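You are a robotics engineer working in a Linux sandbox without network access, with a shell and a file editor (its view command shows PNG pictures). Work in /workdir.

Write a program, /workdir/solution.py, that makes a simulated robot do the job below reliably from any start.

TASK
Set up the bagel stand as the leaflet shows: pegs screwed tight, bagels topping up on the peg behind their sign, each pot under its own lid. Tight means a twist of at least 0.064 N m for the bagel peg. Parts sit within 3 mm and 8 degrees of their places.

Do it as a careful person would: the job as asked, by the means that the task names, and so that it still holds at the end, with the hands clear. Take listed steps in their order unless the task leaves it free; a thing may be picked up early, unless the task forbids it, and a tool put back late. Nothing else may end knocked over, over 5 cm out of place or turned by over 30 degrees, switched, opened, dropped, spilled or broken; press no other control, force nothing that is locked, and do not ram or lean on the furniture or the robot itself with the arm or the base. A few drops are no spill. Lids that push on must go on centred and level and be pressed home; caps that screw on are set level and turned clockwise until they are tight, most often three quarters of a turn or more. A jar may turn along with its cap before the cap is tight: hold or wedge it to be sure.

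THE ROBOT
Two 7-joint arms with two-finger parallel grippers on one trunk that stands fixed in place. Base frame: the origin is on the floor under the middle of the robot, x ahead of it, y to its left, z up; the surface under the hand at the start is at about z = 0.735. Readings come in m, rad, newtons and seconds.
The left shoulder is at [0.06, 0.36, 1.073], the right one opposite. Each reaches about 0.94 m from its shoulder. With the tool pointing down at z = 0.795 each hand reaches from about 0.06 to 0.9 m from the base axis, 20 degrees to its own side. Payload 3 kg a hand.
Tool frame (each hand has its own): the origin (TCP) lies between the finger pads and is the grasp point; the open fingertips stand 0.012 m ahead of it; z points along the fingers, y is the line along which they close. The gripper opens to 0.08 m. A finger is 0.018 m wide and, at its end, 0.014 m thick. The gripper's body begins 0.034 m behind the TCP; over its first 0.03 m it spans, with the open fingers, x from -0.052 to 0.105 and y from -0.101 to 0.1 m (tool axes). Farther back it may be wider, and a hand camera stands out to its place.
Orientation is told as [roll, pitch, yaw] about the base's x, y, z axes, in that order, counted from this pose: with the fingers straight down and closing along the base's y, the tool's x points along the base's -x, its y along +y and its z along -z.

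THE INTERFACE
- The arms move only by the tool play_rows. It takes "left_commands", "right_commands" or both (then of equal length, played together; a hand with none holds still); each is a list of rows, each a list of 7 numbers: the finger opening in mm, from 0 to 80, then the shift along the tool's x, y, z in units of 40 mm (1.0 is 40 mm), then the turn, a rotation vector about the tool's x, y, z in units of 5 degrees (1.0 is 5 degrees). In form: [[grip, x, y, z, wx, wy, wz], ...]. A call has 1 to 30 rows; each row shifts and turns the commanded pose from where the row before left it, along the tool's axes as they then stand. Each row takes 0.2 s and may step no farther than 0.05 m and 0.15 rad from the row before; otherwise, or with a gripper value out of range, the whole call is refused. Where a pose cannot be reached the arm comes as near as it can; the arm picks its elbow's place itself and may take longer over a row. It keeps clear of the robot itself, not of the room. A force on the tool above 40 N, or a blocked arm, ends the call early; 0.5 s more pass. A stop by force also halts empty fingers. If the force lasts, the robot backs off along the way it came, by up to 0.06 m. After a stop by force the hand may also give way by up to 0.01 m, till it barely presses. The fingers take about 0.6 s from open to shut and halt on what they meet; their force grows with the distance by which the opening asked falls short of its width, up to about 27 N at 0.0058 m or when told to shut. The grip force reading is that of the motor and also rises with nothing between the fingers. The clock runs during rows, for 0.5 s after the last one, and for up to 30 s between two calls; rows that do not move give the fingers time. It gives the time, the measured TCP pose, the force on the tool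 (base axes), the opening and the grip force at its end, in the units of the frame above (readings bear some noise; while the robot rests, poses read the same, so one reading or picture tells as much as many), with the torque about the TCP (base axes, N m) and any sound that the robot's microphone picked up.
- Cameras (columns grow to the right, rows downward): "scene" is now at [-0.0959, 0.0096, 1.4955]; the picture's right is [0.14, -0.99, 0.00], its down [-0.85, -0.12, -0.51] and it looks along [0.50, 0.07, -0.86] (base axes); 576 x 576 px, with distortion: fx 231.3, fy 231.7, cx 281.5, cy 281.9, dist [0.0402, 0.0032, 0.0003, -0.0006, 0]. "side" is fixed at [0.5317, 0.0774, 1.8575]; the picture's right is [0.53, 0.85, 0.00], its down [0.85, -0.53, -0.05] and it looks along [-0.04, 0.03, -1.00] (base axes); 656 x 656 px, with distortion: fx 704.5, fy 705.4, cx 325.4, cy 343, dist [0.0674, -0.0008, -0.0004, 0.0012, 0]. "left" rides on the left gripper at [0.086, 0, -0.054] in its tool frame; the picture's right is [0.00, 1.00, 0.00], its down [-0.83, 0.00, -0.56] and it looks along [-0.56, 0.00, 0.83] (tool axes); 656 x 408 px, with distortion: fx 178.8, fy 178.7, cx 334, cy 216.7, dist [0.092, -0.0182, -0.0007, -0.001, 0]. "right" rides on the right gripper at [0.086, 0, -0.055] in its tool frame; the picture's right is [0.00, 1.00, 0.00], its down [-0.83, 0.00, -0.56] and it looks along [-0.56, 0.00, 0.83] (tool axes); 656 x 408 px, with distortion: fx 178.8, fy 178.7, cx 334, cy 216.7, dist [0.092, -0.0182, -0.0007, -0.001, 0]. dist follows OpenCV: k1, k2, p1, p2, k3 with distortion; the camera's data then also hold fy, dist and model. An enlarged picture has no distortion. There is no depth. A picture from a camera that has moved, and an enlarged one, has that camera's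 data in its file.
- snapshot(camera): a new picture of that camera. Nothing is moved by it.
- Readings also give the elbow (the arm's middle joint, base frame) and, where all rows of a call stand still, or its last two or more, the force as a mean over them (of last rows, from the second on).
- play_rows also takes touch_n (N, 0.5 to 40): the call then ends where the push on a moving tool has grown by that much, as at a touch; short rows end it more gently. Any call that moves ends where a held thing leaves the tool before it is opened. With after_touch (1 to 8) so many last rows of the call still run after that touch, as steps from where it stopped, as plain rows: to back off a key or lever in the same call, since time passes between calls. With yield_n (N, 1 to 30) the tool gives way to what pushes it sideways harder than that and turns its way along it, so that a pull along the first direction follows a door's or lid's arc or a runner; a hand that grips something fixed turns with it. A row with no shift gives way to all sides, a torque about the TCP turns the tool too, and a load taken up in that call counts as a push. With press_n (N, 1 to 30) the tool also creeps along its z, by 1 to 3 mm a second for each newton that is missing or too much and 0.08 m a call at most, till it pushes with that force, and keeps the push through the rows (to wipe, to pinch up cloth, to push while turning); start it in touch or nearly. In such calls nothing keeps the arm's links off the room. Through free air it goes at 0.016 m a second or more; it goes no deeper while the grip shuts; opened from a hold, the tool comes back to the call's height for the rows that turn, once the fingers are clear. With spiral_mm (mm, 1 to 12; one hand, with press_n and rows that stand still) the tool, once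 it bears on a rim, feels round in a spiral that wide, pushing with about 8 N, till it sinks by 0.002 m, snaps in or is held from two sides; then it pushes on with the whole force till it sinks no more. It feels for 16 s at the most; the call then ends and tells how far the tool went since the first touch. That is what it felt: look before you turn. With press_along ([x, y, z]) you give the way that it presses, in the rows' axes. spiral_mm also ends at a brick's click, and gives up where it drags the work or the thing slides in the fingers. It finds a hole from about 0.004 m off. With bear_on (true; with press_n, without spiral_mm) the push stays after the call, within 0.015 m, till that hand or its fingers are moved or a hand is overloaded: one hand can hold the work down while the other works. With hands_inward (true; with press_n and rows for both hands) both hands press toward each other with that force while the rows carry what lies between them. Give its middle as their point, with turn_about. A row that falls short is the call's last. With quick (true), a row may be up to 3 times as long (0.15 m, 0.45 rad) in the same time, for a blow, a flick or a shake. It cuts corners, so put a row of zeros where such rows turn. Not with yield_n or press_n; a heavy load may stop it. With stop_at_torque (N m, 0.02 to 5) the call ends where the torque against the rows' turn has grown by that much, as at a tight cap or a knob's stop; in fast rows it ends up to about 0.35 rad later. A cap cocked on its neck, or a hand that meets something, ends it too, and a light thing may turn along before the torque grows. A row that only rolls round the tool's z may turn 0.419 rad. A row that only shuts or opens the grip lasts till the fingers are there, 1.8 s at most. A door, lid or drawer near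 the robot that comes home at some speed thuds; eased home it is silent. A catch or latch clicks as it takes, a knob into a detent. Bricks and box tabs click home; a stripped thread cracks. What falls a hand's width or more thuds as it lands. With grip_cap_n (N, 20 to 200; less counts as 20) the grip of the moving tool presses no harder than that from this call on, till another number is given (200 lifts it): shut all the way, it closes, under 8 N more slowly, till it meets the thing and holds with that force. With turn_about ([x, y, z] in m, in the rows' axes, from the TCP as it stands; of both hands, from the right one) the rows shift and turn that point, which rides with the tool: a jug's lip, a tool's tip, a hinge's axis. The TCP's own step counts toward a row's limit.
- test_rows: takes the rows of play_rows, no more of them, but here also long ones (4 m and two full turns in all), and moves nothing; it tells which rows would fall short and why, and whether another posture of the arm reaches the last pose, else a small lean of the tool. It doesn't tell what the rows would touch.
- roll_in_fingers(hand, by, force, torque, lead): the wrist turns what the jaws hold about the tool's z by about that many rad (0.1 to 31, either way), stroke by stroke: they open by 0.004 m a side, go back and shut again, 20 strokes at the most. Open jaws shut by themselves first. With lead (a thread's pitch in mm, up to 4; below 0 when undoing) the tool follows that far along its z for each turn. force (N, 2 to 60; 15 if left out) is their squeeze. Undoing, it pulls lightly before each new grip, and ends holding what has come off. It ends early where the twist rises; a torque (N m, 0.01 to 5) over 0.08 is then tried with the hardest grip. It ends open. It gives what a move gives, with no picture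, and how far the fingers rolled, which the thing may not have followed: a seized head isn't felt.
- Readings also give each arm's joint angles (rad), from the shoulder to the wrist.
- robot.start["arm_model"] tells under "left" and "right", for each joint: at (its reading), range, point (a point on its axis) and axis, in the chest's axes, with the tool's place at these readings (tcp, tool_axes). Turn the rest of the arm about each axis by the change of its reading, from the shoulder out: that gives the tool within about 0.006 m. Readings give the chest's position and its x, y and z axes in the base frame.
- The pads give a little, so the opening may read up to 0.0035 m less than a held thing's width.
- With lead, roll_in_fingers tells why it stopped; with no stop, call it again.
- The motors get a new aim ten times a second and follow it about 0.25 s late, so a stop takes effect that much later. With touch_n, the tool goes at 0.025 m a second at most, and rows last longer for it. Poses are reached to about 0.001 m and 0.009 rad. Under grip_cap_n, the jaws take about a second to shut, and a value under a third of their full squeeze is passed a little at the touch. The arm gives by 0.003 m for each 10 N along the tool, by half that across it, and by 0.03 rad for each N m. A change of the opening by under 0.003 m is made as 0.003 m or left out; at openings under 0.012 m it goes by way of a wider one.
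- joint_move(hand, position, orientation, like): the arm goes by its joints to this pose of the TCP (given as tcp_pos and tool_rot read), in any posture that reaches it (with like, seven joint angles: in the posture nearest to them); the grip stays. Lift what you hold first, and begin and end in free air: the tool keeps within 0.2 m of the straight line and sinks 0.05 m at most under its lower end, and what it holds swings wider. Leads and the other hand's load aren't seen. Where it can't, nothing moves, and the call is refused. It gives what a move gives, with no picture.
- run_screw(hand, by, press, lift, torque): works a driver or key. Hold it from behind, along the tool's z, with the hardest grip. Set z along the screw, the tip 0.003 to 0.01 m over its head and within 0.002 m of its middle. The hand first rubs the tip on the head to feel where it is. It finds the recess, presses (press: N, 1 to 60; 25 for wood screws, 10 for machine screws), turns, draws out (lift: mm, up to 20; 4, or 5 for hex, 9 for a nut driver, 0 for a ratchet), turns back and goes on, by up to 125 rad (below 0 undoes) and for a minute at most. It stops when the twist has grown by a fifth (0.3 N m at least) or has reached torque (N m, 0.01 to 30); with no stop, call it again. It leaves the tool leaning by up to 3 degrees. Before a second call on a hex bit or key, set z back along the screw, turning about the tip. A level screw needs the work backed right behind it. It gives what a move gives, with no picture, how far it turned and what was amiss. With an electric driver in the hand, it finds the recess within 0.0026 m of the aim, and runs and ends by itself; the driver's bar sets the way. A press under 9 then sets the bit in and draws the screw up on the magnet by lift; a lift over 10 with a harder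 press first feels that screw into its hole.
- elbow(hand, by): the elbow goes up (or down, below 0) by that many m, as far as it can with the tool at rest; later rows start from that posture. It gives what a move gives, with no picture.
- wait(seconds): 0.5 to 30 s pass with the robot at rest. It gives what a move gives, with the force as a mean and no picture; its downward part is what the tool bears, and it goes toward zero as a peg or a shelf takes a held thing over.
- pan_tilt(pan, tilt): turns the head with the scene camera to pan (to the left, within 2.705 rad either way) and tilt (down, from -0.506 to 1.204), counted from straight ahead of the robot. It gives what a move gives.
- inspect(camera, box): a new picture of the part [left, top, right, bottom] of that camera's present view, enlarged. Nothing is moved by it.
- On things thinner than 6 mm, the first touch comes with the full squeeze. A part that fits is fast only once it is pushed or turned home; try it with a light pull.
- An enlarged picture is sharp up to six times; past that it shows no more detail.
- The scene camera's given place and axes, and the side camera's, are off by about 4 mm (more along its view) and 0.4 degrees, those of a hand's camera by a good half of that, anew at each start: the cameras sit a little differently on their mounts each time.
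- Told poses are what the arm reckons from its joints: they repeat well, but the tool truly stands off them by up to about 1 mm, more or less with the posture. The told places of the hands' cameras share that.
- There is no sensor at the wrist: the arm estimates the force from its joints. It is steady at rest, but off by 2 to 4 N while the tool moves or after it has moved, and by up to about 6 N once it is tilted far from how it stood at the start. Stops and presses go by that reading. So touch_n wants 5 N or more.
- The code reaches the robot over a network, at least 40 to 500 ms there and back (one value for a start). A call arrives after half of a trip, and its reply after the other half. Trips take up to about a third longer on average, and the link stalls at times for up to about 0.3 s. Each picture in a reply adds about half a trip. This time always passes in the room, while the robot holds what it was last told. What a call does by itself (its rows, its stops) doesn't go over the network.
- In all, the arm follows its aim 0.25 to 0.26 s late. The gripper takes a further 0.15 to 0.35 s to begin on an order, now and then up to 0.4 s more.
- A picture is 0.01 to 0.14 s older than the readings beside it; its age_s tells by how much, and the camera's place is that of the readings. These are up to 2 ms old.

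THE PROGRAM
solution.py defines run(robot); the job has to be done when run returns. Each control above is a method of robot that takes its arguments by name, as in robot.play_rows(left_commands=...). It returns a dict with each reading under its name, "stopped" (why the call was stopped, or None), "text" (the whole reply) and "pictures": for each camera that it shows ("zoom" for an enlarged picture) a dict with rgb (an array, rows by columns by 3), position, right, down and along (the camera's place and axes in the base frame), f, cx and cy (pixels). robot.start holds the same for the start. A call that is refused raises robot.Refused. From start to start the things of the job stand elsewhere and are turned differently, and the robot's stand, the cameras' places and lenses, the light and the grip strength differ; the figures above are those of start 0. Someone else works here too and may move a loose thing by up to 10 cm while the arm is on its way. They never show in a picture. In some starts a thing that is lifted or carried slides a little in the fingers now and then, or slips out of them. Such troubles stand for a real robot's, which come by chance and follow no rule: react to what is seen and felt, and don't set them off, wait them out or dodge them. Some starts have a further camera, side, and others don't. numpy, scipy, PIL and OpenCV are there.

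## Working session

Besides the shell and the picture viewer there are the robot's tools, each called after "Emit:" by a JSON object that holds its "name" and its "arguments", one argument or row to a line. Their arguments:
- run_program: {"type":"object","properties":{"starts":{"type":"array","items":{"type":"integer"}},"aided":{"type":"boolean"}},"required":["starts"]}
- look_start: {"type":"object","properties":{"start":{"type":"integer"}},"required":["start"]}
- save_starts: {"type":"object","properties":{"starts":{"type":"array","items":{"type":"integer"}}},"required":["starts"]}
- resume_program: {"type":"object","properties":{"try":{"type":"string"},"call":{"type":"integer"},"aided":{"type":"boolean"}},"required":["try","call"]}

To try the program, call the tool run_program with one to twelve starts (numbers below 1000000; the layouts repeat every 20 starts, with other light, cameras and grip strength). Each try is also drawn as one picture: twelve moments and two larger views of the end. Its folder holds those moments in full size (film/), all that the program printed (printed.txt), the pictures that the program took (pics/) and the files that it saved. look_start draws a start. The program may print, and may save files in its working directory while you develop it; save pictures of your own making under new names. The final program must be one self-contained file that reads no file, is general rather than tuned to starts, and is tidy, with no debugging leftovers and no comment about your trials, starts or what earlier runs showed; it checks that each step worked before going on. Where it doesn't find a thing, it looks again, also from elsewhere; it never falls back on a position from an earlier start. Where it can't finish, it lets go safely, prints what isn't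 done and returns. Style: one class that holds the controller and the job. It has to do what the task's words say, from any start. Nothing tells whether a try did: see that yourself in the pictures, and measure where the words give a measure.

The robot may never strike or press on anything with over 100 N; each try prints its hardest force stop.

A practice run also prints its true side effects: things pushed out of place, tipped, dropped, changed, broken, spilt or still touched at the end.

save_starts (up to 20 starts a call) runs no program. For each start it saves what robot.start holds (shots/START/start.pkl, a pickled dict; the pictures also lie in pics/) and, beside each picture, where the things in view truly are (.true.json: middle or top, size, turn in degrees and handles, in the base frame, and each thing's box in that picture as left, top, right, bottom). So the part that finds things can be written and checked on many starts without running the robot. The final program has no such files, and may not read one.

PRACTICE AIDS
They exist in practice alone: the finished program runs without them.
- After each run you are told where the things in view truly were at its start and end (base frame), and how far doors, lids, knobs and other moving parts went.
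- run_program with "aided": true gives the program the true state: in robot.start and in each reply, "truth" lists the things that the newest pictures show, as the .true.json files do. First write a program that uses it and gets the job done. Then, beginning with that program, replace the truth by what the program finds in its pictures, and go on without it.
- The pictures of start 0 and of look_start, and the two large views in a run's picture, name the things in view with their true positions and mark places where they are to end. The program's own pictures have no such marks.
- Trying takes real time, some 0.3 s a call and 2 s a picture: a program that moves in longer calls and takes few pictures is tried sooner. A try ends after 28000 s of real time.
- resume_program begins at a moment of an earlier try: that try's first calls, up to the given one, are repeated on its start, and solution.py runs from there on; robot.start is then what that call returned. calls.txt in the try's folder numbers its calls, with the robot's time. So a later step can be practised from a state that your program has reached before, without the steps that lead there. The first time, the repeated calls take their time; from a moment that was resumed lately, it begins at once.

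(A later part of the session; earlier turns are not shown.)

```bash
cd /workdir; sed -n 820,1200p solution.py
```

```text
        """High above the table, puts back the shoulder's joints, which wind up against each other as the hand works."""
        if abs(self.state[hand + "_joint angles"][2]) > 0.6:
            offset = (self.tool(hand)[:3, 3] - SHOULDERS[hand]) * [1, 1, 0]
            twist = np.clip(twist_of(hand, self.tool(hand)), -1.5, 1.5)
            high = tool_pose(SHOULDERS[hand] + np.clip(length(offset), 0.32, 0.55) * unit(offset) + 0.07 * UP,
                             bearing(offset) + twist - SIDES[hand] * 45 * DEG)
            self.succeeds("rising", self.travel, hand, high)
            if self.tool(hand)[2, 3] > 1.05:
                self.succeeds("unwinding", self.call, "joint_move", hand=hand, position=high[:3, 3].tolist(),
                              orientation=[0, 0, yaw_of(high)], like=np.array(posture_of(hand, high).angles).tolist())

    def rest(self, hand):
        if length(self.tool(hand)[:3, 3] - REST[hand][:3, 3]) > 0.02:
            self.unwind(hand)
            self.travel(hand, REST[hand])
            self.unwind(hand)

    def make_way_for(self, hand):
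        self.busy_hand = hand
        self.rest("left" if hand == "right" else "right")

    def reaches(self, hand, tool):
        """Asks the arm itself whether it can get to this pose."""
        path = swing(hand, self.tool(hand), shifted(tool, 0.08 * UP))
        rows = make_rows(self.tool(hand), path[1::3] + [path[-1], tool], self.opening[hand], 1.0, 1.0)
        text = self.call("test_rows", **{hand + "_commands": rows})["text"]
        if "every row is in reach" in text:
            return True
        self.shunned.append((hand, tool))
        return False

    # ------------------------------------------------------------ seeing

    @staticmethod
    def camera_pose(picture):
        axes = np.array([picture["right"], picture["down"], picture["along"]]).T
        return frame(Rotation.from_matrix(axes).as_matrix(), picture["position"])

    def look(self, name, point, radius):
        """An enlarged picture of what lies within the radius of a point."""
        camera = self.cameras[name]
        size = np.array(camera.lens["rgb"].shape[1::-1])
        local = apply(inverse(self.tool(name) @ camera.mount), point)
        half = np.clip(camera.lens["f"] * radius / length(local) / size[0], 1 / 12, 1 / 2) * size
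        middle = camera.lens["f"] * local[:2] / max(local[2], 0.01) + [camera.lens["cx"], camera.lens["cy"]]
        middle = np.clip(middle, half, size - half)
        picture = self.call("inspect", camera=name,
                            box=np.r_[middle - half, middle + half].astype(int).tolist())["pictures"]["zoom"]
        tool = self.camera_pose(picture) @ inverse(camera.told)
        view = Record(image=np.log(cv2.GaussianBlur(picture["rgb"].astype(np.float32), (0, 0), 0.8) + 12),
                      pose=tool @ camera.mount, tool=tool, focal=picture["f"],
                      centre=np.array([picture["cx"], picture["cy"]]), maps={}, table=self.outline,
                      fingers=hand_pieces(self.state[name + "_gripper_width"])[:7] if name in SIDES else [])
        if camera.table is None:
            self.learn_table_tone(name, [view])
        view.tones = tones(view.image) - camera.table
        return view

    def learn_table_tone(self, name, views):
        self.cameras[name].table = commonest_tone(views, self.bare)
        for view in views:
            view.tones = tones(view.image) - self.cameras[name].table

    def things(self, *but):
        return [thing for thing in self.fixtures + self.parts
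                if thing.pose is not None and not any(thing is other for other in but)]

    def around(self, thing):
        return [other for other in self.things(thing, self.tray)
                if other.kind in FIXTURES or length(middle_of(other) - middle_of(thing)) < 0.25]

    def support(self, points):
        """The height of the table, the tray or the board under these points."""
        heights = np.full(points.shape[:-1], TABLE)
        for base in (self.tray, self.board):
            if base.pose is not None:
                over = (np.abs(apply(inverse(base.pose), points)) < base.shape.hull.max(0))[..., :2].all(-1)
                heights[over] = TABLE + base.shape.height
        return heights

    def spots(self, step, centre=None, radius=None):
        """A grid of points on the table: all over it, or round a centre."""
        low, high = (self.table.corners.min(0), self.table.corners.max(0)) if centre is None else (
            centre - radius, centre + radius)
        grid = table_grid(np.arange(low[0], high[0], step), np.arange(low[1], high[1], step))
        return grid[distance_to_pieces([self.table], grid) < 0]

    def match_colours(self, views, thing, radius, step, lie=(0, 0), rise=0):
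        """The view and the pose, lying so and so high, in which a thing's colours match best, and that match."""
        spots = self.spots(step) if radius is None else self.spots(step, middle_of(thing), radius)
        if thing.kind not in FIXTURES:
            spots[:, 2] = self.support(spots) + rise
        found = []
        for view in views:
            seen = spots[in_picture(view, project(view, spots))]
            if len(seen):
                evidence = evidence_for(view, thing, self.things(thing))
                found.append((view, *best_match(view, thing, evidence, resting_turns(thing.kind, lie), seen, step)))
        return max(found, key=lambda entry: entry[2], default=(None, None, 0))

    def fitted(self, views, thing, pose, shift, turn, reach):
        """The share of a thing's edges that the pictures show near this pose, and the pose that fits them."""
        trial = new_thing(thing.kind, thing.colour, pose)
        others = [other for other in self.around(trial) if other is not thing]
        return fit_edges(views, trial, others, shift, turn, reach), trial.pose

    def locate(self, views, thing, radius=None):
        """Finds a thing by its colour and edges: within the radius of where it was, or anywhere on the table."""
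        if thing.state != "standing":
            return self.locate_fallen(views, thing, radius)
        step = 20 * MM if thing.kind in FIXTURES else 6 * MM
        view, pose, match = self.match_colours(views, thing, radius, step)
        doubts = ([step, step, 0.3 * MM], [0, 0, 5 * DEG], step)
        turns = TURNS[::12] if thing.kind == "board" else TURNS[:1]
        fits = [self.fitted([view], thing, pose @ turn, *doubts) for turn in turns if match > 0.1]
        least = 0.8 if match < (0.2 if thing.kind in FIXTURES else 0.3) else 0.45 if match < 0.6 else 0.25
        fits = [fit for fit in fits if fit[0] > least]
        if radius is not None and view is not None:
            fits += [fit for fit in [self.fitted([view], thing, thing.pose, *doubts)] if fit[0] > 0.7]
        if not fits:
            return False
        pose = max(fits, key=lambda fit: fit[0])[1]
        thing.pose, thing.seen_from = pose, length(view.pose[:3, 3] - pose[:3, 3])
        return True

    def locate_fallen(self, views, thing, radius):
        """Fits a thing in all the ways that it may have come to rest: squarely, or leaning or lying on something."""
        starts = [(self.match_colours([view], thing, radius, 6 * MM, lie, rise)[1], rise)
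                  for view in views for lie in LIES[thing.kind] for rise in (0, 27 * MM)[:len(views)]]
        starts = [start for start in starts if start[0] is not None]
        if thing.kind == "pot":
            starts += [(overturned(thing.shape, pose), rise) for pose, rise in starts if pose[2, 2] < 0.5]
        best = (0.8, None)
        for start, rise in starts:
            for freedom in (1,) if rise else (0, 1):
                pose = start
                for doubt, reach in ((1, 12 * MM), (0.5, 4 * MM)):
                    shift, turn = doubt * 8 * MM * np.r_[1, 1, freedom], doubt * 15 * DEG * np.r_[freedom, freedom, 1]
                    share, pose = self.fitted(views, thing, pose, shift, turn, reach)
                trial, others = new_thing(thing.kind, thing.colour, pose), self.things(thing)
                matches, sights = np.array([match_of(view, trial, in_front(view, trial, others)) for view in views]).T
                merit = share + matches @ sights / (sights.sum() + 0.1) - 0.08 * freedom
                if merit > best[0] and sights.mean() > 0.4 and foot_of(trial) > TABLE - 4 * MM:
                    best = (merit, pose)
        if best[1] is not None:
            thing.pose = best[1]
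        return best[1] is not None

    def examine(self, thing):
        """Looks from three sides at a thing that was dropped, and finds where and how it lies."""
        hand = min(SIDES, key=lambda hand: length(middle_of(thing) - SHOULDERS[hand]) - 0.1 * (hand == self.busy_hand))
        self.make_way_for(hand)
        views = [self.look_from(hand, middle_of(thing), 0.14, SIDES[hand] * 45 * DEG, 0.24)]
        self.locate(views, thing, 0.15)
        views += [self.look_from(hand, middle_of(thing), 0.14, SIDES[hand] * turn * DEG, 0.14) for turn in (-10, 100)]
        if not self.locate(views, thing, 0.15):
            thing.pose = None
            raise RuntimeError("it is not where it was")
        toppings = [topping_of(view, thing, self.around(thing)) for view in views if thing.kind == "bagel"]
        lettering = sum(lettering_of(view, thing) for view in views if thing.kind == "sign")
        thing.flavour = max(filter(None, toppings), key=toppings.count, default=thing.flavour)
        if thing.flavour == "plain" or lettering < 0:
            thing.pose = overturned(thing.shape, thing.pose)
        floor = self.support(middle_of(thing)[None])[0]
        thing.state = "askew" if lie_of(thing)[1] > 7 * DEG or abs(foot_of(thing) - floor) > 3 * MM else "standing"
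        if thing.state == "standing":
            thing.pose = upright(np.r_[thing.pose[:2, 3], floor], yaw_of(thing.pose))
        for view in views:
            self.refresh(view)

    def find_table(self, view):
        """Notes the table's outline and where it is bare."""
        green = cv2.morphologyEx((likeness(view, "table") > 0.5).astype(np.uint8), cv2.MORPH_OPEN, np.ones((3, 3)))
        outlines = cv2.findContours(green, cv2.RETR_EXTERNAL, cv2.CHAIN_APPROX_SIMPLE)[0]
        if green.mean() < 0.01:
            raise RuntimeError("the table is not to be seen")
        corners = cv2.approxPolyDP(cv2.convexHull(max(outlines, key=cv2.contourArea)), 2, True)[:, 0].astype(float)
        self.outline = view.table = on_level(view, corners, TABLE)
        self.table = convex(np.vstack([self.outline - UP, self.outline + UP]))
        spots = self.spots(15 * MM)
        self.bare = spots[sample(cv2.erode(green, np.ones((7, 7))), project(view, spots)[None])[0] > 0]

    def survey(self):
        """Finds the table and all that is on it with the head's camera, then the board with the hands' cameras."""
        self.surveyed = False
        for hand in SIDES:
            self.move(hand, [shifted(self.tool(hand), (REST[hand][2, 3] - self.tool(hand)[2, 3]) * UP)])
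            self.rest(hand)
        wide = self.look("scene", np.array([0.6, 0.17, TABLE]), 0.75)
        self.find_table(wide)
        for thing in self.fixtures + self.loose():
            thing.pose, thing.state = None, "standing" if thing.state == "standing" else "dropped"
        for fixture in self.fixtures:
            self.locate([wide], fixture)
        if any(fixture.pose is None for fixture in self.fixtures):
            self.search(lambda: all(fixture.pose is not None for fixture in self.fixtures), 0.32)
            for hand in SIDES:
                self.rest(hand)
        self.move_board(self.board.pose)
        views = [self.look("scene", np.array([0.58, y, TABLE]), 0.38) for y in (-0.13, 0.2, 0.52)]
        for part in self.loose():
            if part.pose is None and part.state == "standing":
                self.locate(views, part)
        for view in views:
            self.read_toppings(view)
        for hand in SIDES:
            self.calibrate(hand)
        self.surveyed = True

    def search(self, found, height):
        """Looks all over the table with the hands' cameras till something is found."""
        points = self.spots(0.2)
        if self.tray.pose is not None:
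            points = np.vstack([middle_of(self.tray), points])
        for point in points:
            hand = "left" if point[1] > 0.1 else "right"
            self.make_way_for(hand)
            view = self.look_from(hand, point, height, SIDES[hand] * 45 * DEG, 1.3 * height)
            self.refresh(view)
            self.read_toppings(view)
            if found():
                return
        raise RuntimeError("it is nowhere to be seen")

    def look_from(self, hand, point, height, twist, radius):
        """Takes the hand to a free pose above a point, with the wrist turned so, and looks at the point."""
        inward = unit((SHOULDERS[hand] - point) * [1, 1, 0])
        yaw = bearing(-inward) + twist - SIDES[hand] * 45 * DEG
        ahead = 0.675 * (height + 0.054) - 0.086
        tool = tool_pose(point + height * UP - ahead * np.array([np.cos(yaw), np.sin(yaw), 0]), yaw)
        pieces, points = hand_pieces(80 * MM), self.obstacles()
        for _ in range(25):
            if strain_of(hand, tool) < np.inf and clearance(hand, tool, pieces, points, TABLE) > 25 * MM:
                break
            tool = shifted(tool, 0.02 * inward * np.sign(length(posture_of(hand, tool).wrist) - 0.3))
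        self.succeeds("looking", self.travel, hand, tool)
        return self.look(hand, point, radius)

    def calibrate(self, hand):
        """Looks at the board from three sides, which tells its pose and how the camera sits on the hand."""
        self.make_way_for(hand)
        views = [self.look_from(hand, middle_of(self.board), height, SIDES[hand] * turn * DEG, 0.26)
                 for turn, height in ((45, 0.17), (-10, 0.13), (100, 0.13))]
        self.learn_table_tone(hand, views)
        fit_edges(views, self.board, self.around(self.board), [15 * MM, 15 * MM, 0], [0, 0, 2 * DEG], 18 * MM)
        for reach in (8 * MM, 2 * MM):
            share = fit_edges(views, self.board, self.around(self.board), [8 * MM, 8 * MM, 0.3 * MM],
                              [0, 0, 2 * DEG], reach, mount=[3 * MM] * 3 + [0.4 * DEG, 0.4 * DEG, 0])
        if share < 0.55:
            raise RuntimeError("the board is not as it seemed")
        self.cameras[hand].mount = inverse(views[0].tool) @ views[0].pose
        self.move_board(self.board.pose)

    def loose(self):
        return [part for part in self.parts if not part.placed and not (self.load and self.load.thing is part)]

    def refresh(self, view):
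        """Brings the loose things in a hand's picture up to date."""
        strayed = [fixture for fixture in self.fixtures if fixture.pose is None]
        for thing in self.loose():
            if thing.pose is None:
                strayed.append(thing)
            elif thing.state == "standing":
                match, sight = match_of(view, thing, self.things(thing))
                nearer = length(view.pose[:3, 3] - thing.pose[:3, 3]) < 0.75 * thing.seen_from
                if sight > 0.6 and (nearer or match < 0.5) and not self.locate([view], thing, 0.02):
                    strayed.append(thing)
        for thing in strayed:
            self.locate([view], thing, None if thing.pose is None else 0.13)

    def read_toppings(self, view):
        for bagel in self.loose():
            if bagel.kind == "bagel" and bagel.pose is not None and bagel.state == "standing":
                bagel.flavour = topping_of(view, bagel, self.around(bagel)) or bagel.flavour

    def move_board(self, pose):
        """Notes a new pose of the board; what is set up on it goes along."""
        self.board.pose = upright(np.r_[pose[:2, 3], TABLE], yaw_of(pose))
        for step in self.steps:
            if step.thing:
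                step.thing.pose = self.board.pose @ step.place

    def measure_board(self, view, near):
        """The board's pose as this picture shows it round a point."""
        trial = new_thing("board", "board", self.board.pose)
        share = fit_edges([view], trial, self.around(self.board), [2 * MM, 2 * MM, 0.7 * MM],
                          [0.1 * DEG, 0.1 * DEG, 0.6 * DEG], 3 * MM, near)
        if share < 0.55:
            self.surveyed = False
            raise RuntimeError("the board is not where it was")
        self.move_board(trial.pose)
        return trial.pose

    def load_by_colour(self, view):
        """The pose between the fingers in which the load's colours match best, however it has slid or swung."""
        thing, found = self.load.thing, []
        evidence = evidence_for(view, thing, self.things(thing))
        slides = np.array([(x, 0, z) for x in range(-12, 13, 3) for z in range(-9, 25, 3)]) * MM
        for pitch in np.arange(-40, 41, 5) * DEG:
            pose = view.tool @ frame(spin([0, pitch, 0])) @ inverse(self.load.grasp)
            origins = pose[:3, 3] + slides @ view.tool[:3, :3].T
            totals = agreement(view, thing.shape, evidence, pose[:3, :3], origins)[0]
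            found.append((totals.max(), frame(pose[:3, :3], origins[totals.argmax()])))
        return max(found, key=lambda entry: entry[0])[1]

    def measure_load(self, view):
        """Finds how the held thing sits in the fingers, where it may have slid or swung; False if that fails.
        A bagel, held across its middle, only sinks."""
        load, thing, others = self.load, self.load.thing, self.around(self.load.thing)
        if len(visible_edges(view, thing, others)[0]) < 0.75 * len(visible_edges(view, thing, [])[0]):
            return True
        rigid, grip = thing.kind != "bagel", upright(view.tool[:3, 3], yaw_of(view.tool))
        held, trials = view.tool @ inverse(load.grasp), []
        starts = [(held, 0.6, 0), (shifted(held, -2.5 * MM * UP), 0.6, 0.03)]
        if rigid:
            starts += [(shifted(held, 2.5 * MM * UP), 0.6, 0.03),
                       (self.load_by_colour(view), 2, 0.2 if thing.kind == "sign" else 0.1)]
        for thing.pose, doubt, penalty in starts:
            shift, turn = np.array([doubt if rigid else 0.15, doubt, 2]), np.array([1, 2, 1]) * doubt * rigid
            for reach in (5 * MM if doubt > 1 else 3 * MM, 1.7 * MM):
                share = fit_edges([view], thing, others, shift * MM, turn * DEG, reach, grip=grip)
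            trials.append((share - penalty, thing.pose))
        share, pose = max(trials, key=lambda trial: trial[0])
        if share > 0.45:
            load.grasp = inverse(pose) @ view.tool
        thing.pose = view.tool @ inverse(load.grasp)
        return share > 0.45 or not rigid

    # ------------------------------------------------------------ planning

    def obstacles(self, *but):
        held = [self.load.thing] if self.load else []
        points = np.vstack([np.zeros((0, 3))] + [apply(thing.pose, thing.shape.cloud)
                                                 for thing in self.things(*held, *but)])
        return points[points[:, 2] > TABLE + 5 * MM]

    def site(self, thing, pose, any_turn=False):
        """A pose of a thing: all the poses that are as good, and what the hand has to keep clear of there."""
        middle = apply(pose, thing.shape.height / 2 * UP)
        every = 1 if any_turn else 24 if abs(pose[2, 2]) < 0.99 else 12 if thing.kind == "sign" else 1
        floor = self.support(middle[None])[0]
        under = [other for other in self.parts if other.placed and length(other.pose[:2, 3] - middle[:2]) < 10 * MM]
        points = self.obstacles(thing, *under)
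        return Record(pose=pose, poses=upright(middle) @ TURNS[::every] @ shifted(pose, -middle), floor=floor,
                      points=points[(length(points[:, :2] - middle[:2]) < 0.33) & (points[:, 2] > floor + MM)])

    def best_tool(self, hand, site, grasp, opening):
        """The merit (zero at best) and the pose of the tool that holds a thing at a site with the most room."""
        tools = site.poses @ grasp
        costs = (np.maximum(strain_of(hand, tools), strain_of(hand, frame(origin=0.08 * UP) @ tools))
                 + abs(twist_of(hand, tools) - twist_of(hand, self.tool(hand))) / 1.5 + (1 + tools[:, 2, 2]) * 25)
        costs[floor_room(hand, tools, site.floor) < 1.5 * MM] = np.inf
        pieces, best = hand_pieces(opening), (-np.inf, None)
        for cost, tool in zip(np.sort(costs), tools[np.argsort(costs)]):
            if -cost > best[0] and not any(hand == other and np.allclose(tool[:2], pose[:2], atol=0.02)
                                           for other, pose in self.shunned):
                room = clearance(hand, tool, pieces, site.points, site.floor)
                eye = apply(tool, self.cameras[hand].mount[:3, 3]) + 15 * MM * UP
                blind = not in_sight(eye, site.pose[:3, 3], site.points)
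                merit = -cost - 15 * max(1 - room / ROOMY, 0) ** 2 - 5 * blind
                if room > 1.5 * MM and merit > best[0]:
                    best = (merit, tool)
        return best

    def holds(self, thing, site, room, tilts=TILTS):
        """For each hand and grasp that can be used at a site: its merit, its tool pose and the thing's width."""
        found = {}
        for hand in SIDES:
            for tilt in tilts:
                for (rank, turn), (grasp, width) in grasps_of(thing, tilt * DEG).items():
                    merit, tool = self.best_tool(hand, site, grasp, width + 2 * room)
                    if tool is not None:
                        found[hand, tilt, rank, turn] = Record(merit=merit - rank / 4, hand=hand, tool=tool,
                                                               width=width, opening=width + 2 * room)
        return found

    def picks(self, thing):
        """The holds on a thing where it is: with the fingers well apart, or else just clear of it."""
        site = self.site(thing, thing.pose)
        return self.holds(thing, site, 8 * MM) or self.holds(thing, site, 3.5 * MM)
```

```bash
cd /workdir; sed -n 1200,1594p solution.py
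```

```text
    def in_the_way(self, things):
        """The loose neighbours of these things, if they leave the fingers no room round any of them."""
        if any(self.picks(thing) for thing in things):
            return []
        return [other for other in self.loose() if other.pose is not None and other.state == "standing"
                and 0 < min((length(middle_of(other) - middle_of(thing)) for thing in things), default=0) < 0.08]

    def best_transfer(self, picks, puts):
        plans = [Record(merit=pick.merit + puts[key].merit - (pick.hand != self.busy_hand), pick=pick, put=puts[key])
                 for key, pick in picks.items() if key in puts]
        return max(plans, key=lambda plan: plan.merit, default=Record(merit=-np.inf))

    def free_spots(self, thing, towards, shoulders):
        """Bare places on the table in reach of these shoulders, those with room on the way to a point first."""
        spots = self.spots(25 * MM)
        spots = spots[(distance_to_pieces([self.table], spots) < -50 * MM)
                      & np.all([length((spots - shoulder)[:, :2]) < 0.77 for shoulder in shoulders], axis=0)]
        room = cKDTree(self.obstacles(thing)[:, :2]).query(spots[:, :2])[0]
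        spots, room = spots[room > 45 * MM], room[room > 45 * MM]
        detour = length(spots - middle_of(thing)) + length(spots - towards) / 2
        return spots[np.argsort(detour - 6 * np.minimum(room, 0.08))]

    def ways_aside(self, thing):
        """The holds with which a thing can be stood on a bare place, or at least be turned that way."""
        (hinge, tip), (most, drop) = lie_of(thing), RIGHTING[thing.kind]
        turn = spin(-min(tip, most * DEG) * hinge) @ thing.pose[:3, :3]
        puts = {}
        for shoulder in SHOULDERS.values():
            for spot in self.free_spots(thing, shoulder, [shoulder])[:42:7]:
                pose = laid(thing.shape, turn, spot + drop * MM * (tip > most * DEG) * UP)
                for key, put in self.holds(thing, self.site(thing, pose, True), 8 * MM).items():
                    puts[key] = max(put, puts.get(key, put), key=lambda hold: hold.merit)
        return puts

    def plan(self, thing, step):
        """How to bring a thing to its place, or (askew, or with no step) to stand it aside: at once, or by way of
        a spot from where that can be done."""
        picks, aside = self.picks(thing), step is None or thing.state == "askew"
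        goal, fall = thing.pose if aside else self.board.pose @ step.place, 0
        if aside:
            puts, leeway = self.ways_aside(thing) if picks else {}, 26
            turns = TURNS[::2 if abs(thing.pose[2, 2]) < 0.99 else 24, :3, :3] @ thing.pose[:3, :3]
        else:
            puts, leeway = self.holds(thing, self.site(thing, goal), 4 * MM, step.tilts), 10
            turns = resting_turns(thing.kind)[::2]
            if not puts and step.fall:
                puts, fall = self.holds(thing, self.site(thing, shifted(goal, step.fall * UP)), 4 * MM), step.fall
        enough = max((put.merit for put in puts.values()), default=-np.inf) - leeway
        best = self.best_transfer(picks, puts)
        best.via = None
        spots = self.free_spots(thing, goal[:3, 3], SHOULDERS.values()) if picks and best.merit < enough else []
        for spot in spots[:24:3]:
            for turn in turns:
                site = self.site(thing, laid(thing.shape, turn, spot))
                halts = self.holds(thing, site, 8 * MM)
                plan = self.best_transfer(picks, halts)
                plan.merit += self.best_transfer(halts, puts).merit - 3
                if plan.merit > best.merit:
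                    best, plan.via = plan, site.pose
            if best.merit > enough:
                break
        best.thing, best.fall, best.final = thing, fall, best.via is None and not aside
        return best

    # ------------------------------------------------------------ handling

    def choose(self, things, step):
        """The best plan for one of these things that the arm can follow."""
        for _ in range(8):
            plan = max((self.plan(thing, step) for thing in things), key=lambda plan: plan.merit, default=None)
            if plan is None or plan.merit == -np.inf:
                break
            self.make_way_for(plan.pick.hand)
            if self.reaches(plan.pick.hand, plan.pick.tool) and self.reaches(plan.put.hand, plan.put.tool):
                return plan
        raise RuntimeError("no hand can bring it to its place")

    def fetch(self, step):
        """Takes up a thing for this step, or one that is in its way; returns the plan for it."""
        for thing in self.candidates(step):
            if thing.state != "standing":
                self.examine(thing)
        self.unwind(self.busy_hand)
        things = self.candidates(step)
        if neighbours := self.in_the_way(things):
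            things, step = neighbours, None
        plan = self.choose(things, step)
        thing = plan.thing
        for _ in range(5):
            hand, tool = plan.pick.hand, plan.pick.tool
            self.opening[hand] = plan.pick.opening
            clear = top_of(thing) + 14 * MM - tool[2, 3]
            self.travel(hand, shifted(tool, (clear + 55 * MM) * UP))
            view = self.look(hand, middle_of(thing), 0.18)
            if thing.state == "askew":
                match, sight = match_of(view, thing, self.things(thing))
                share = self.fitted([view], thing, thing.pose, [2 * MM] * 3, [2 * DEG] * 3, 4 * MM)[0]
                if sight > 0.5 and match < -0.3 and share < 0.5:
                    raise RuntimeError("it is not where it was")
                self.take(plan, tool, clear)
                return plan
            self.refresh(view)
            if not (self.locate([view], thing, 0.012) or self.locate([view], thing, 0.13)):
                thing.state = "dropped"
                raise RuntimeError("it is not where it was")
            self.read_toppings(view)
            if step and step.label not in (thing.colour, thing.flavour):
                thing.state = "dropped" if thing.flavour == "plain" else "standing"
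                raise RuntimeError("that one has another topping")
            plan = self.choose([thing], step)
            if plan.pick.hand == hand and is_close(plan.pick.tool, tool, 15 * MM, 20 * DEG):
                tool = self.close_in(plan, clear)
                if tool is not None:
                    self.take(plan, tool, clear)
                    return plan
        thing.state = "dropped"
        raise RuntimeError("it could not be taken")

    def close_in(self, plan, clear):
        """Looks once more from just above a thing; returns the tool's pose for it, or None if it has moved."""
        hand, thing, tool = plan.pick.hand, plan.thing, plan.pick.tool
        grip = apply(inverse(thing.pose), tool[:3, 3])
        self.opening[hand] = plan.pick.opening
        self.move_freely(hand, [shifted(tool, (clear + 6 * MM) * UP)])
        seen = self.locate([self.look(hand, middle_of(thing), 0.085)], thing, 0.006)
        if seen and length(apply(thing.pose, grip) - tool[:3, 3]) < 5 * MM:
            return frame(tool[:3, :3], apply(thing.pose, grip))
        self.move_freely(hand, [shifted(self.tool(hand), 50 * MM * UP)])
        return None

    def take(self, plan, tool, clear):
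        """Goes down over a thing, grips it and lifts it."""
        hand, thing = plan.pick.hand, plan.thing
        if (self.move(hand, [shifted(tool, clear * UP), shifted(tool, 3 * MM * UP)], touch_n=6)
                or self.move(hand, [tool], pace=MM, touch_n=6)):
            if self.tool(hand)[2, 3] - tool[2, 3] > 8 * MM:
                self.shunned.append((hand, tool))
                raise RuntimeError("the fingers met something on their way down")
        grasp = inverse(thing.pose) @ self.tool(hand)
        self.load = Record(hand=hand, thing=thing, width=plan.pick.width, grasp=grasp, taken=grasp, source=thing.pose)
        if thing.kind == "bagel":
            self.cradle(hand, plan.pick.width)
        else:
            self.set_fingers(hand, 0)
        if not self.is_holding():
            raise RuntimeError("the fingers missed it")
        self.move_freely(hand, [shifted(self.tool(hand), self.lift_for(thing) * UP)])
        if thing.state == "standing":
            self.check_load(self.look(hand, middle_of(thing), 0.085))

    @staticmethod
    def lift_for(thing):
        """Things are carried low, so that they stay upright if they slip; one to be turned needs room for that."""
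        return 20 * MM if thing.state == "standing" else 40 * MM

    def cradle(self, hand, width):
        """Grips a soft thing lightly. The jaws' least step, made from just clear of it, goes past what is asked;
        asked for less than its width, they would squeeze with 20 N."""
        firm = 1.2 if self.load.thing.flavour == "onion" else 2.2  # N; onion bagels are the softer ones
        for wanted in np.maximum(firm - 0.25 * np.arange(8), 1):
            self.set_fingers(hand, width + 0.8 * MM)
            clear, touch = self.grip(hand)
            for step in (1.9 * MM, 2.2 * MM, 2.6 * MM) if touch < 0.6 else ():
                self.set_fingers(hand, clear - step)
                if self.grip(hand)[0] < clear - MM:
                    break
            first = self.grip(hand)[1]
            self.call("wait", seconds=0.5 if first < 7 else 1.5)
            held, force = self.grip(hand)
            if touch < 0.6 and wanted < (first + force) / 2 < 7 and force > 1:
                self.opening[hand] = held - 0.3 * MM
                return
            width = max(held, clear - 3 * MM) + min(force, 3) * 0.4 * MM
            self.set_fingers(hand, width + 6.5 * MM)

    def grip(self, hand):
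        return self.state[hand + "_gripper_width"], self.state[hand + "_gripper_force"]

    def is_holding(self):
        for _ in range(3):
            width, force = self.grip(self.load.hand)
            if -7 * MM < width - self.load.width < 2.5 * MM and force > 0.45:
                return True
            self.call("wait", seconds=0.5)
        return False

    def check_load(self, view):
        """Makes sure that the load is still held, and well enough to be put in its place."""
        if not self.is_holding():
            raise RuntimeError("it slipped out of the fingers")
        lean = 3 * DEG if self.load.thing.kind == "peg" else 10 * DEG
        if not (self.measure_load(view) and is_close(self.load.grasp, self.load.taken, 5 * MM, 25 * DEG)
                and length(self.load.grasp[2, :3] - self.load.taken[2, :3]) < lean):
            raise RuntimeError("it slid in the fingers")

    def tool_for(self, goal):
        """The tool's pose that brings the load to the goal with the least turn."""
        thing = self.load.thing
        turn = wrap(2 * (yaw_of(thing.pose) - yaw_of(goal))) / 2 if thing.kind == "sign" else 0
        return upright(goal[:3, 3], yaw_of(thing.pose) - turn) @ self.load.grasp

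    def let_go(self):
        """Opens the fingers and draws the hand up and clear."""
        hand, thing, width = self.load.hand, self.load.thing, self.load.width
        self.load = None
        self.set_fingers(hand, max(width, self.state[hand + "_gripper_width"]) + 8 * MM)
        if self.tool(hand)[2, 2] > -np.cos(50 * DEG):
            self.move(hand, [shifted(self.tool(hand), 10 * MM * UP - 35 * MM * self.tool(hand)[:3, 2])], touch_n=8)
        tool = self.tool(hand)
        self.move(hand, [shifted(tool, max(top_of(thing) + 45 * MM - tool[2, 3], 45 * MM) * UP)])

    def set_down(self, spot):
        """Stands the load on the table, in about this pose."""
        hand, thing = self.load.hand, self.load.thing
        tool = spot @ self.load.taken
        self.travel(hand, shifted(tool, self.lift_for(thing) * UP))
        if (thing.state == "standing" and self.is_holding()
                and self.measure_load(self.look(hand, middle_of(thing), 0.085))):
            level, site = self.tool_for(spot), self.site(thing, spot)
            if clearance(hand, level, hand_pieces(self.load.width + 8 * MM), site.points, site.floor) > 2 * MM:
                tool = level
        self.move(hand, [shifted(tool, max(self.tool(hand)[2, 3] - tool[2, 3], 8 * MM) * UP),
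                         shifted(tool, -0.5 * MM * UP)], touch_n=5)
        if thing.state == "standing":
            thing.pose = upright(np.r_[thing.pose[:2, 3], spot[2, 3]], yaw_of(thing.pose))
        else:
            thing.state = "dropped"
        self.let_go()

    def aim(self, step):
        """Measures the load and the board in one picture; returns the tool's pose that joins them."""
        entry = apply(self.board.pose, step.place[:3, 3] + step.depth * UP)
        view = self.look(self.load.hand, (entry + middle_of(self.load.thing)) / 2, 0.12)
        self.check_load(view)
        return self.tool_for(self.measure_board(view, entry) @ step.place)

    def insert(self, plan, step):
        """Lowers the load into its place; where it stands on the rim, feels for the place close by."""
        hand = self.load.hand
        self.travel(hand, shifted(plan.put.tool, (step.hover + 16 * MM - plan.fall) * UP))
        self.move_freely(hand, [shifted(self.aim(step), step.hover * UP)])
        for aside in FEELS:
            tool = shifted(self.aim(step), self.board.pose[:3, :3] @ aside)
            shade = SIGN_SHADE if step.kind == "sign" else BAGEL_SHADE * tool[2, 0] * (step.kind == "bagel")
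            tool = shifted(tool, -shade * tool[:3, 0] * [1, 1, 0])
            halts = [step.depth + 3 * MM] + [plan.fall + 4 * MM] * (step.kind == "bagel")
            if not any(self.settle(hand, shifted(tool, height * UP)) for height in halts):
                self.move(hand, [shifted(tool, (plan.fall - step.beyond) * UP)], pace=1.5 * MM, touch_n=5)
            if not self.is_holding():
                raise RuntimeError("it slipped out of the fingers")
            short = self.tool(hand)[2, 3] - tool[2, 3]
            if short < step.slack + plan.fall:
                return
            self.move_freely(hand, [shifted(self.tool(hand), (step.hover + MM - short) * UP)])
        raise RuntimeError("it does not go into its place")

    def screw(self, hand):
        """Turns the peg on its stud till the twist rises at once, then once more with the fingers shut hard."""
        for _ in range(7):
            reply = self.call("roll_in_fingers", hand=hand, by=12, torque=PEG_TORQUE, lead=1.0)
            if reply["stopped"] and reply["fingers rolled"] < 2:
                break
        else:
            raise RuntimeError("it does not get tight")
        ahead = np.clip(twist_of(hand, self.tool(hand)) + 2.3, 0, 1.6)
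        self.move_freely(hand, [self.tool(hand) @ upright((0, 0, 0), ahead - 1.6)])
        self.set_fingers(hand, 0)
        self.play(hand, [[0, 0, 0, 0, 0, 0, 0.1 / (5 * DEG)]] * 16)

    def press(self, hand):
        self.play(hand, [[self.opening[hand] / MM, 0, 0, 0, 0, 0, 0]] * 8, press_n=15,
                  press_along=(-self.tool(hand)[2, :3]).tolist())

    def sits(self, views, thing):
        """Whether these pictures, each set right by the board in it, show a thing in its place."""
        boards = [self.measure_board(view, middle_of(thing)) for view in views]
        for view, board in zip(views, boards):
            view.pose, view.tool = (self.board.pose @ inverse(board) @ pose for pose in (view.pose, view.tool))
        share, pose = self.fitted(views, thing, thing.pose, [2 * MM, 2 * MM, 3 * MM], [2 * DEG] * 3, 6 * MM)
        shift, turn = (4 * MM, 3 * DEG) if thing.kind == "sign" else (5.5 * MM, 6 * DEG)
        return share > SURE[thing.kind] - 0.05 * (len(views) - 1) and is_close(pose, thing.pose, shift, turn)

    def confirm(self, hand, thing, step, in_doubt=False):
        """Looks at a thing that should be in its place now, in doubt from three sides; if it is, the step is done."""
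        thing.placed, thing.state, thing.pose, step.thing = True, "standing", self.board.pose @ step.place, thing
        views = [self.look(hand, middle_of(thing), 0.12)]
        if not in_doubt and self.sits(views, thing):
            return
        views += [self.look_from(hand, middle_of(thing), 0.1, SIDES[hand] * turn * DEG, 0.13) for turn in (100, -10)]
        if self.sits(views, thing):
            return
        if thing.kind != "peg":
            thing.placed, thing.state, step.thing = False, "dropped", None
        raise RuntimeError("it does not sit in its place")

    # ------------------------------------------------------------ the steps

    @staticmethod
    def make_steps():
        def step(kind, label, place, rise, depth, tilts=TILTS, after=None):
            return Record(kind=kind, label=label, name=f"{label} {kind}", place=upright(place + rise * MM * UP),
                          depth=depth * MM, beyond=0 if kind == "bagel" else 2 * MM, tilts=tilts, after=after,
                          hover=(depth + (14 if kind == "sign" else 6)) * MM, slack=SLACK[kind] * MM,
                          fall=(53 - rise) * MM * (kind == "bagel"), thing=None, tries=0)

        steps = [step("peg", "beech", stud, 0, 8, (0,)) for stud in STUDS]
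        for rise, tilts in ((13, PAST_PEG), (33, PAST_PEG), (53, TILTS)):
            steps += [step("bagel", flavour, stud, rise, 95 - rise, tilts, below)
                      for flavour, stud, below in zip(FLAVOURS, STUDS, steps[-3:])]
        steps += [step("sign", flavour, slot, -SLOT_DEPTH, SLOT_DEPTH) for flavour, slot in zip(FLAVOURS, SLOTS)]
        steps += [step("pot", colour, well, -WELL_DEPTH, WELL_DEPTH) for colour, well in zip(POT_COLOURS, WELLS)]
        return steps + [step("lid", colour, well, 28 - WELL_DEPTH, 6, after=pot)
                        for colour, well, pot in zip(POT_COLOURS, WELLS, steps[-2:])]

    def candidates(self, step):
        """The things that may do for a step. One that has fallen comes first, as it may lie in the way."""
        things = [thing for thing in self.loose() if thing.kind == step.kind
                  and (step.label in (thing.colour, thing.flavour) or thing.flavour == "plain")]
        fallen = [thing for thing in things if thing.state != "standing" and step.tries < 5]
        return [thing for thing in fallen or things if thing.pose is not None]

    def do_step(self, step):
        if not self.candidates(step):
            self.search(lambda: self.candidates(step), 0.2)
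        for _ in range(7):
            plan = self.fetch(step)
            if plan.final:
                break
            self.set_down(plan.put.tool @ inverse(self.load.taken))
        else:
            raise RuntimeError("it cannot be brought nearer")
        hand = plan.pick.hand
        self.insert(plan, step)
        if step.kind == "peg":
            plan.thing.placed, step.tries = True, MOST_TRIES  # once it is on its thread it must not be pulled
            self.screw(hand)
        if step.kind == "lid":
            self.press(hand)
        self.let_go()
        self.confirm(hand, plan.thing, step)

    def put_back(self):
        """Stands the load where it came from, or else lowers it where it is."""
        try:
            self.set_down(self.load.source)
        except self.troubles:
            if self.load and self.is_holding():
                tool = self.tool(self.load.hand)
                self.move(self.load.hand, [shifted(tool, (TABLE + 15 * MM - tool[2, 3]) * UP)], touch_n=5)

    def recover(self, step):
        """Puts back what the hand still holds, sees whether what it lost fell into place, and draws it clear."""
        if self.load and not self.load.thing.placed and self.is_holding():
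            self.put_back()
        if self.load:
            hand, thing, spot = self.load.hand, self.load.thing, middle_of(self.load.thing)
            thing.pose, thing.state = upright(np.r_[spot[:2], self.support(spot[None])], yaw_of(thing.pose)), "dropped"
            self.let_go()
            if step.kind != "peg" and length(spot[:2] - (self.board.pose @ step.place)[:2, 3]) < 15 * MM:
                self.confirm(hand, thing, step, in_doubt=True)
        elif self.busy_hand:
            tool = self.tool(self.busy_hand)
            self.move(self.busy_hand, [shifted(tool, max(TABLE + 0.14 - tool[2, 3], 0) * UP)])

    def succeeds(self, name, action, *arguments, **options):
        try:
            action(*arguments, **options)
            return True
        except self.troubles as trouble:
            print(f"{name}: {trouble}")
            return False

    def next_step(self):
        return next((step for step in self.steps
                     if not step.thing and step.tries < MOST_TRIES and (step.after is None or step.after.thing)), None)

    def work(self):
        while step := self.next_step():
            if not self.surveyed and not any(self.succeeds("survey", self.survey) for _ in range(3)):
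                break
            if step.tries in (0, 4):
                self.shunned = []
            step.tries += 1
            if not self.succeeds(step.name, self.do_step, step):
                self.succeeds(step.name, self.recover, step)
                self.surveyed &= step.tries != 4
        for hand in SIDES:
            self.succeeds("hands clear", self.rest, hand)
        missing = [step.name for step in self.steps if not step.thing]
        print("not done: " + ", ".join(missing) if missing else "the bagel stand is set up")


def run(robot):
    BagelStand(robot).work()
```

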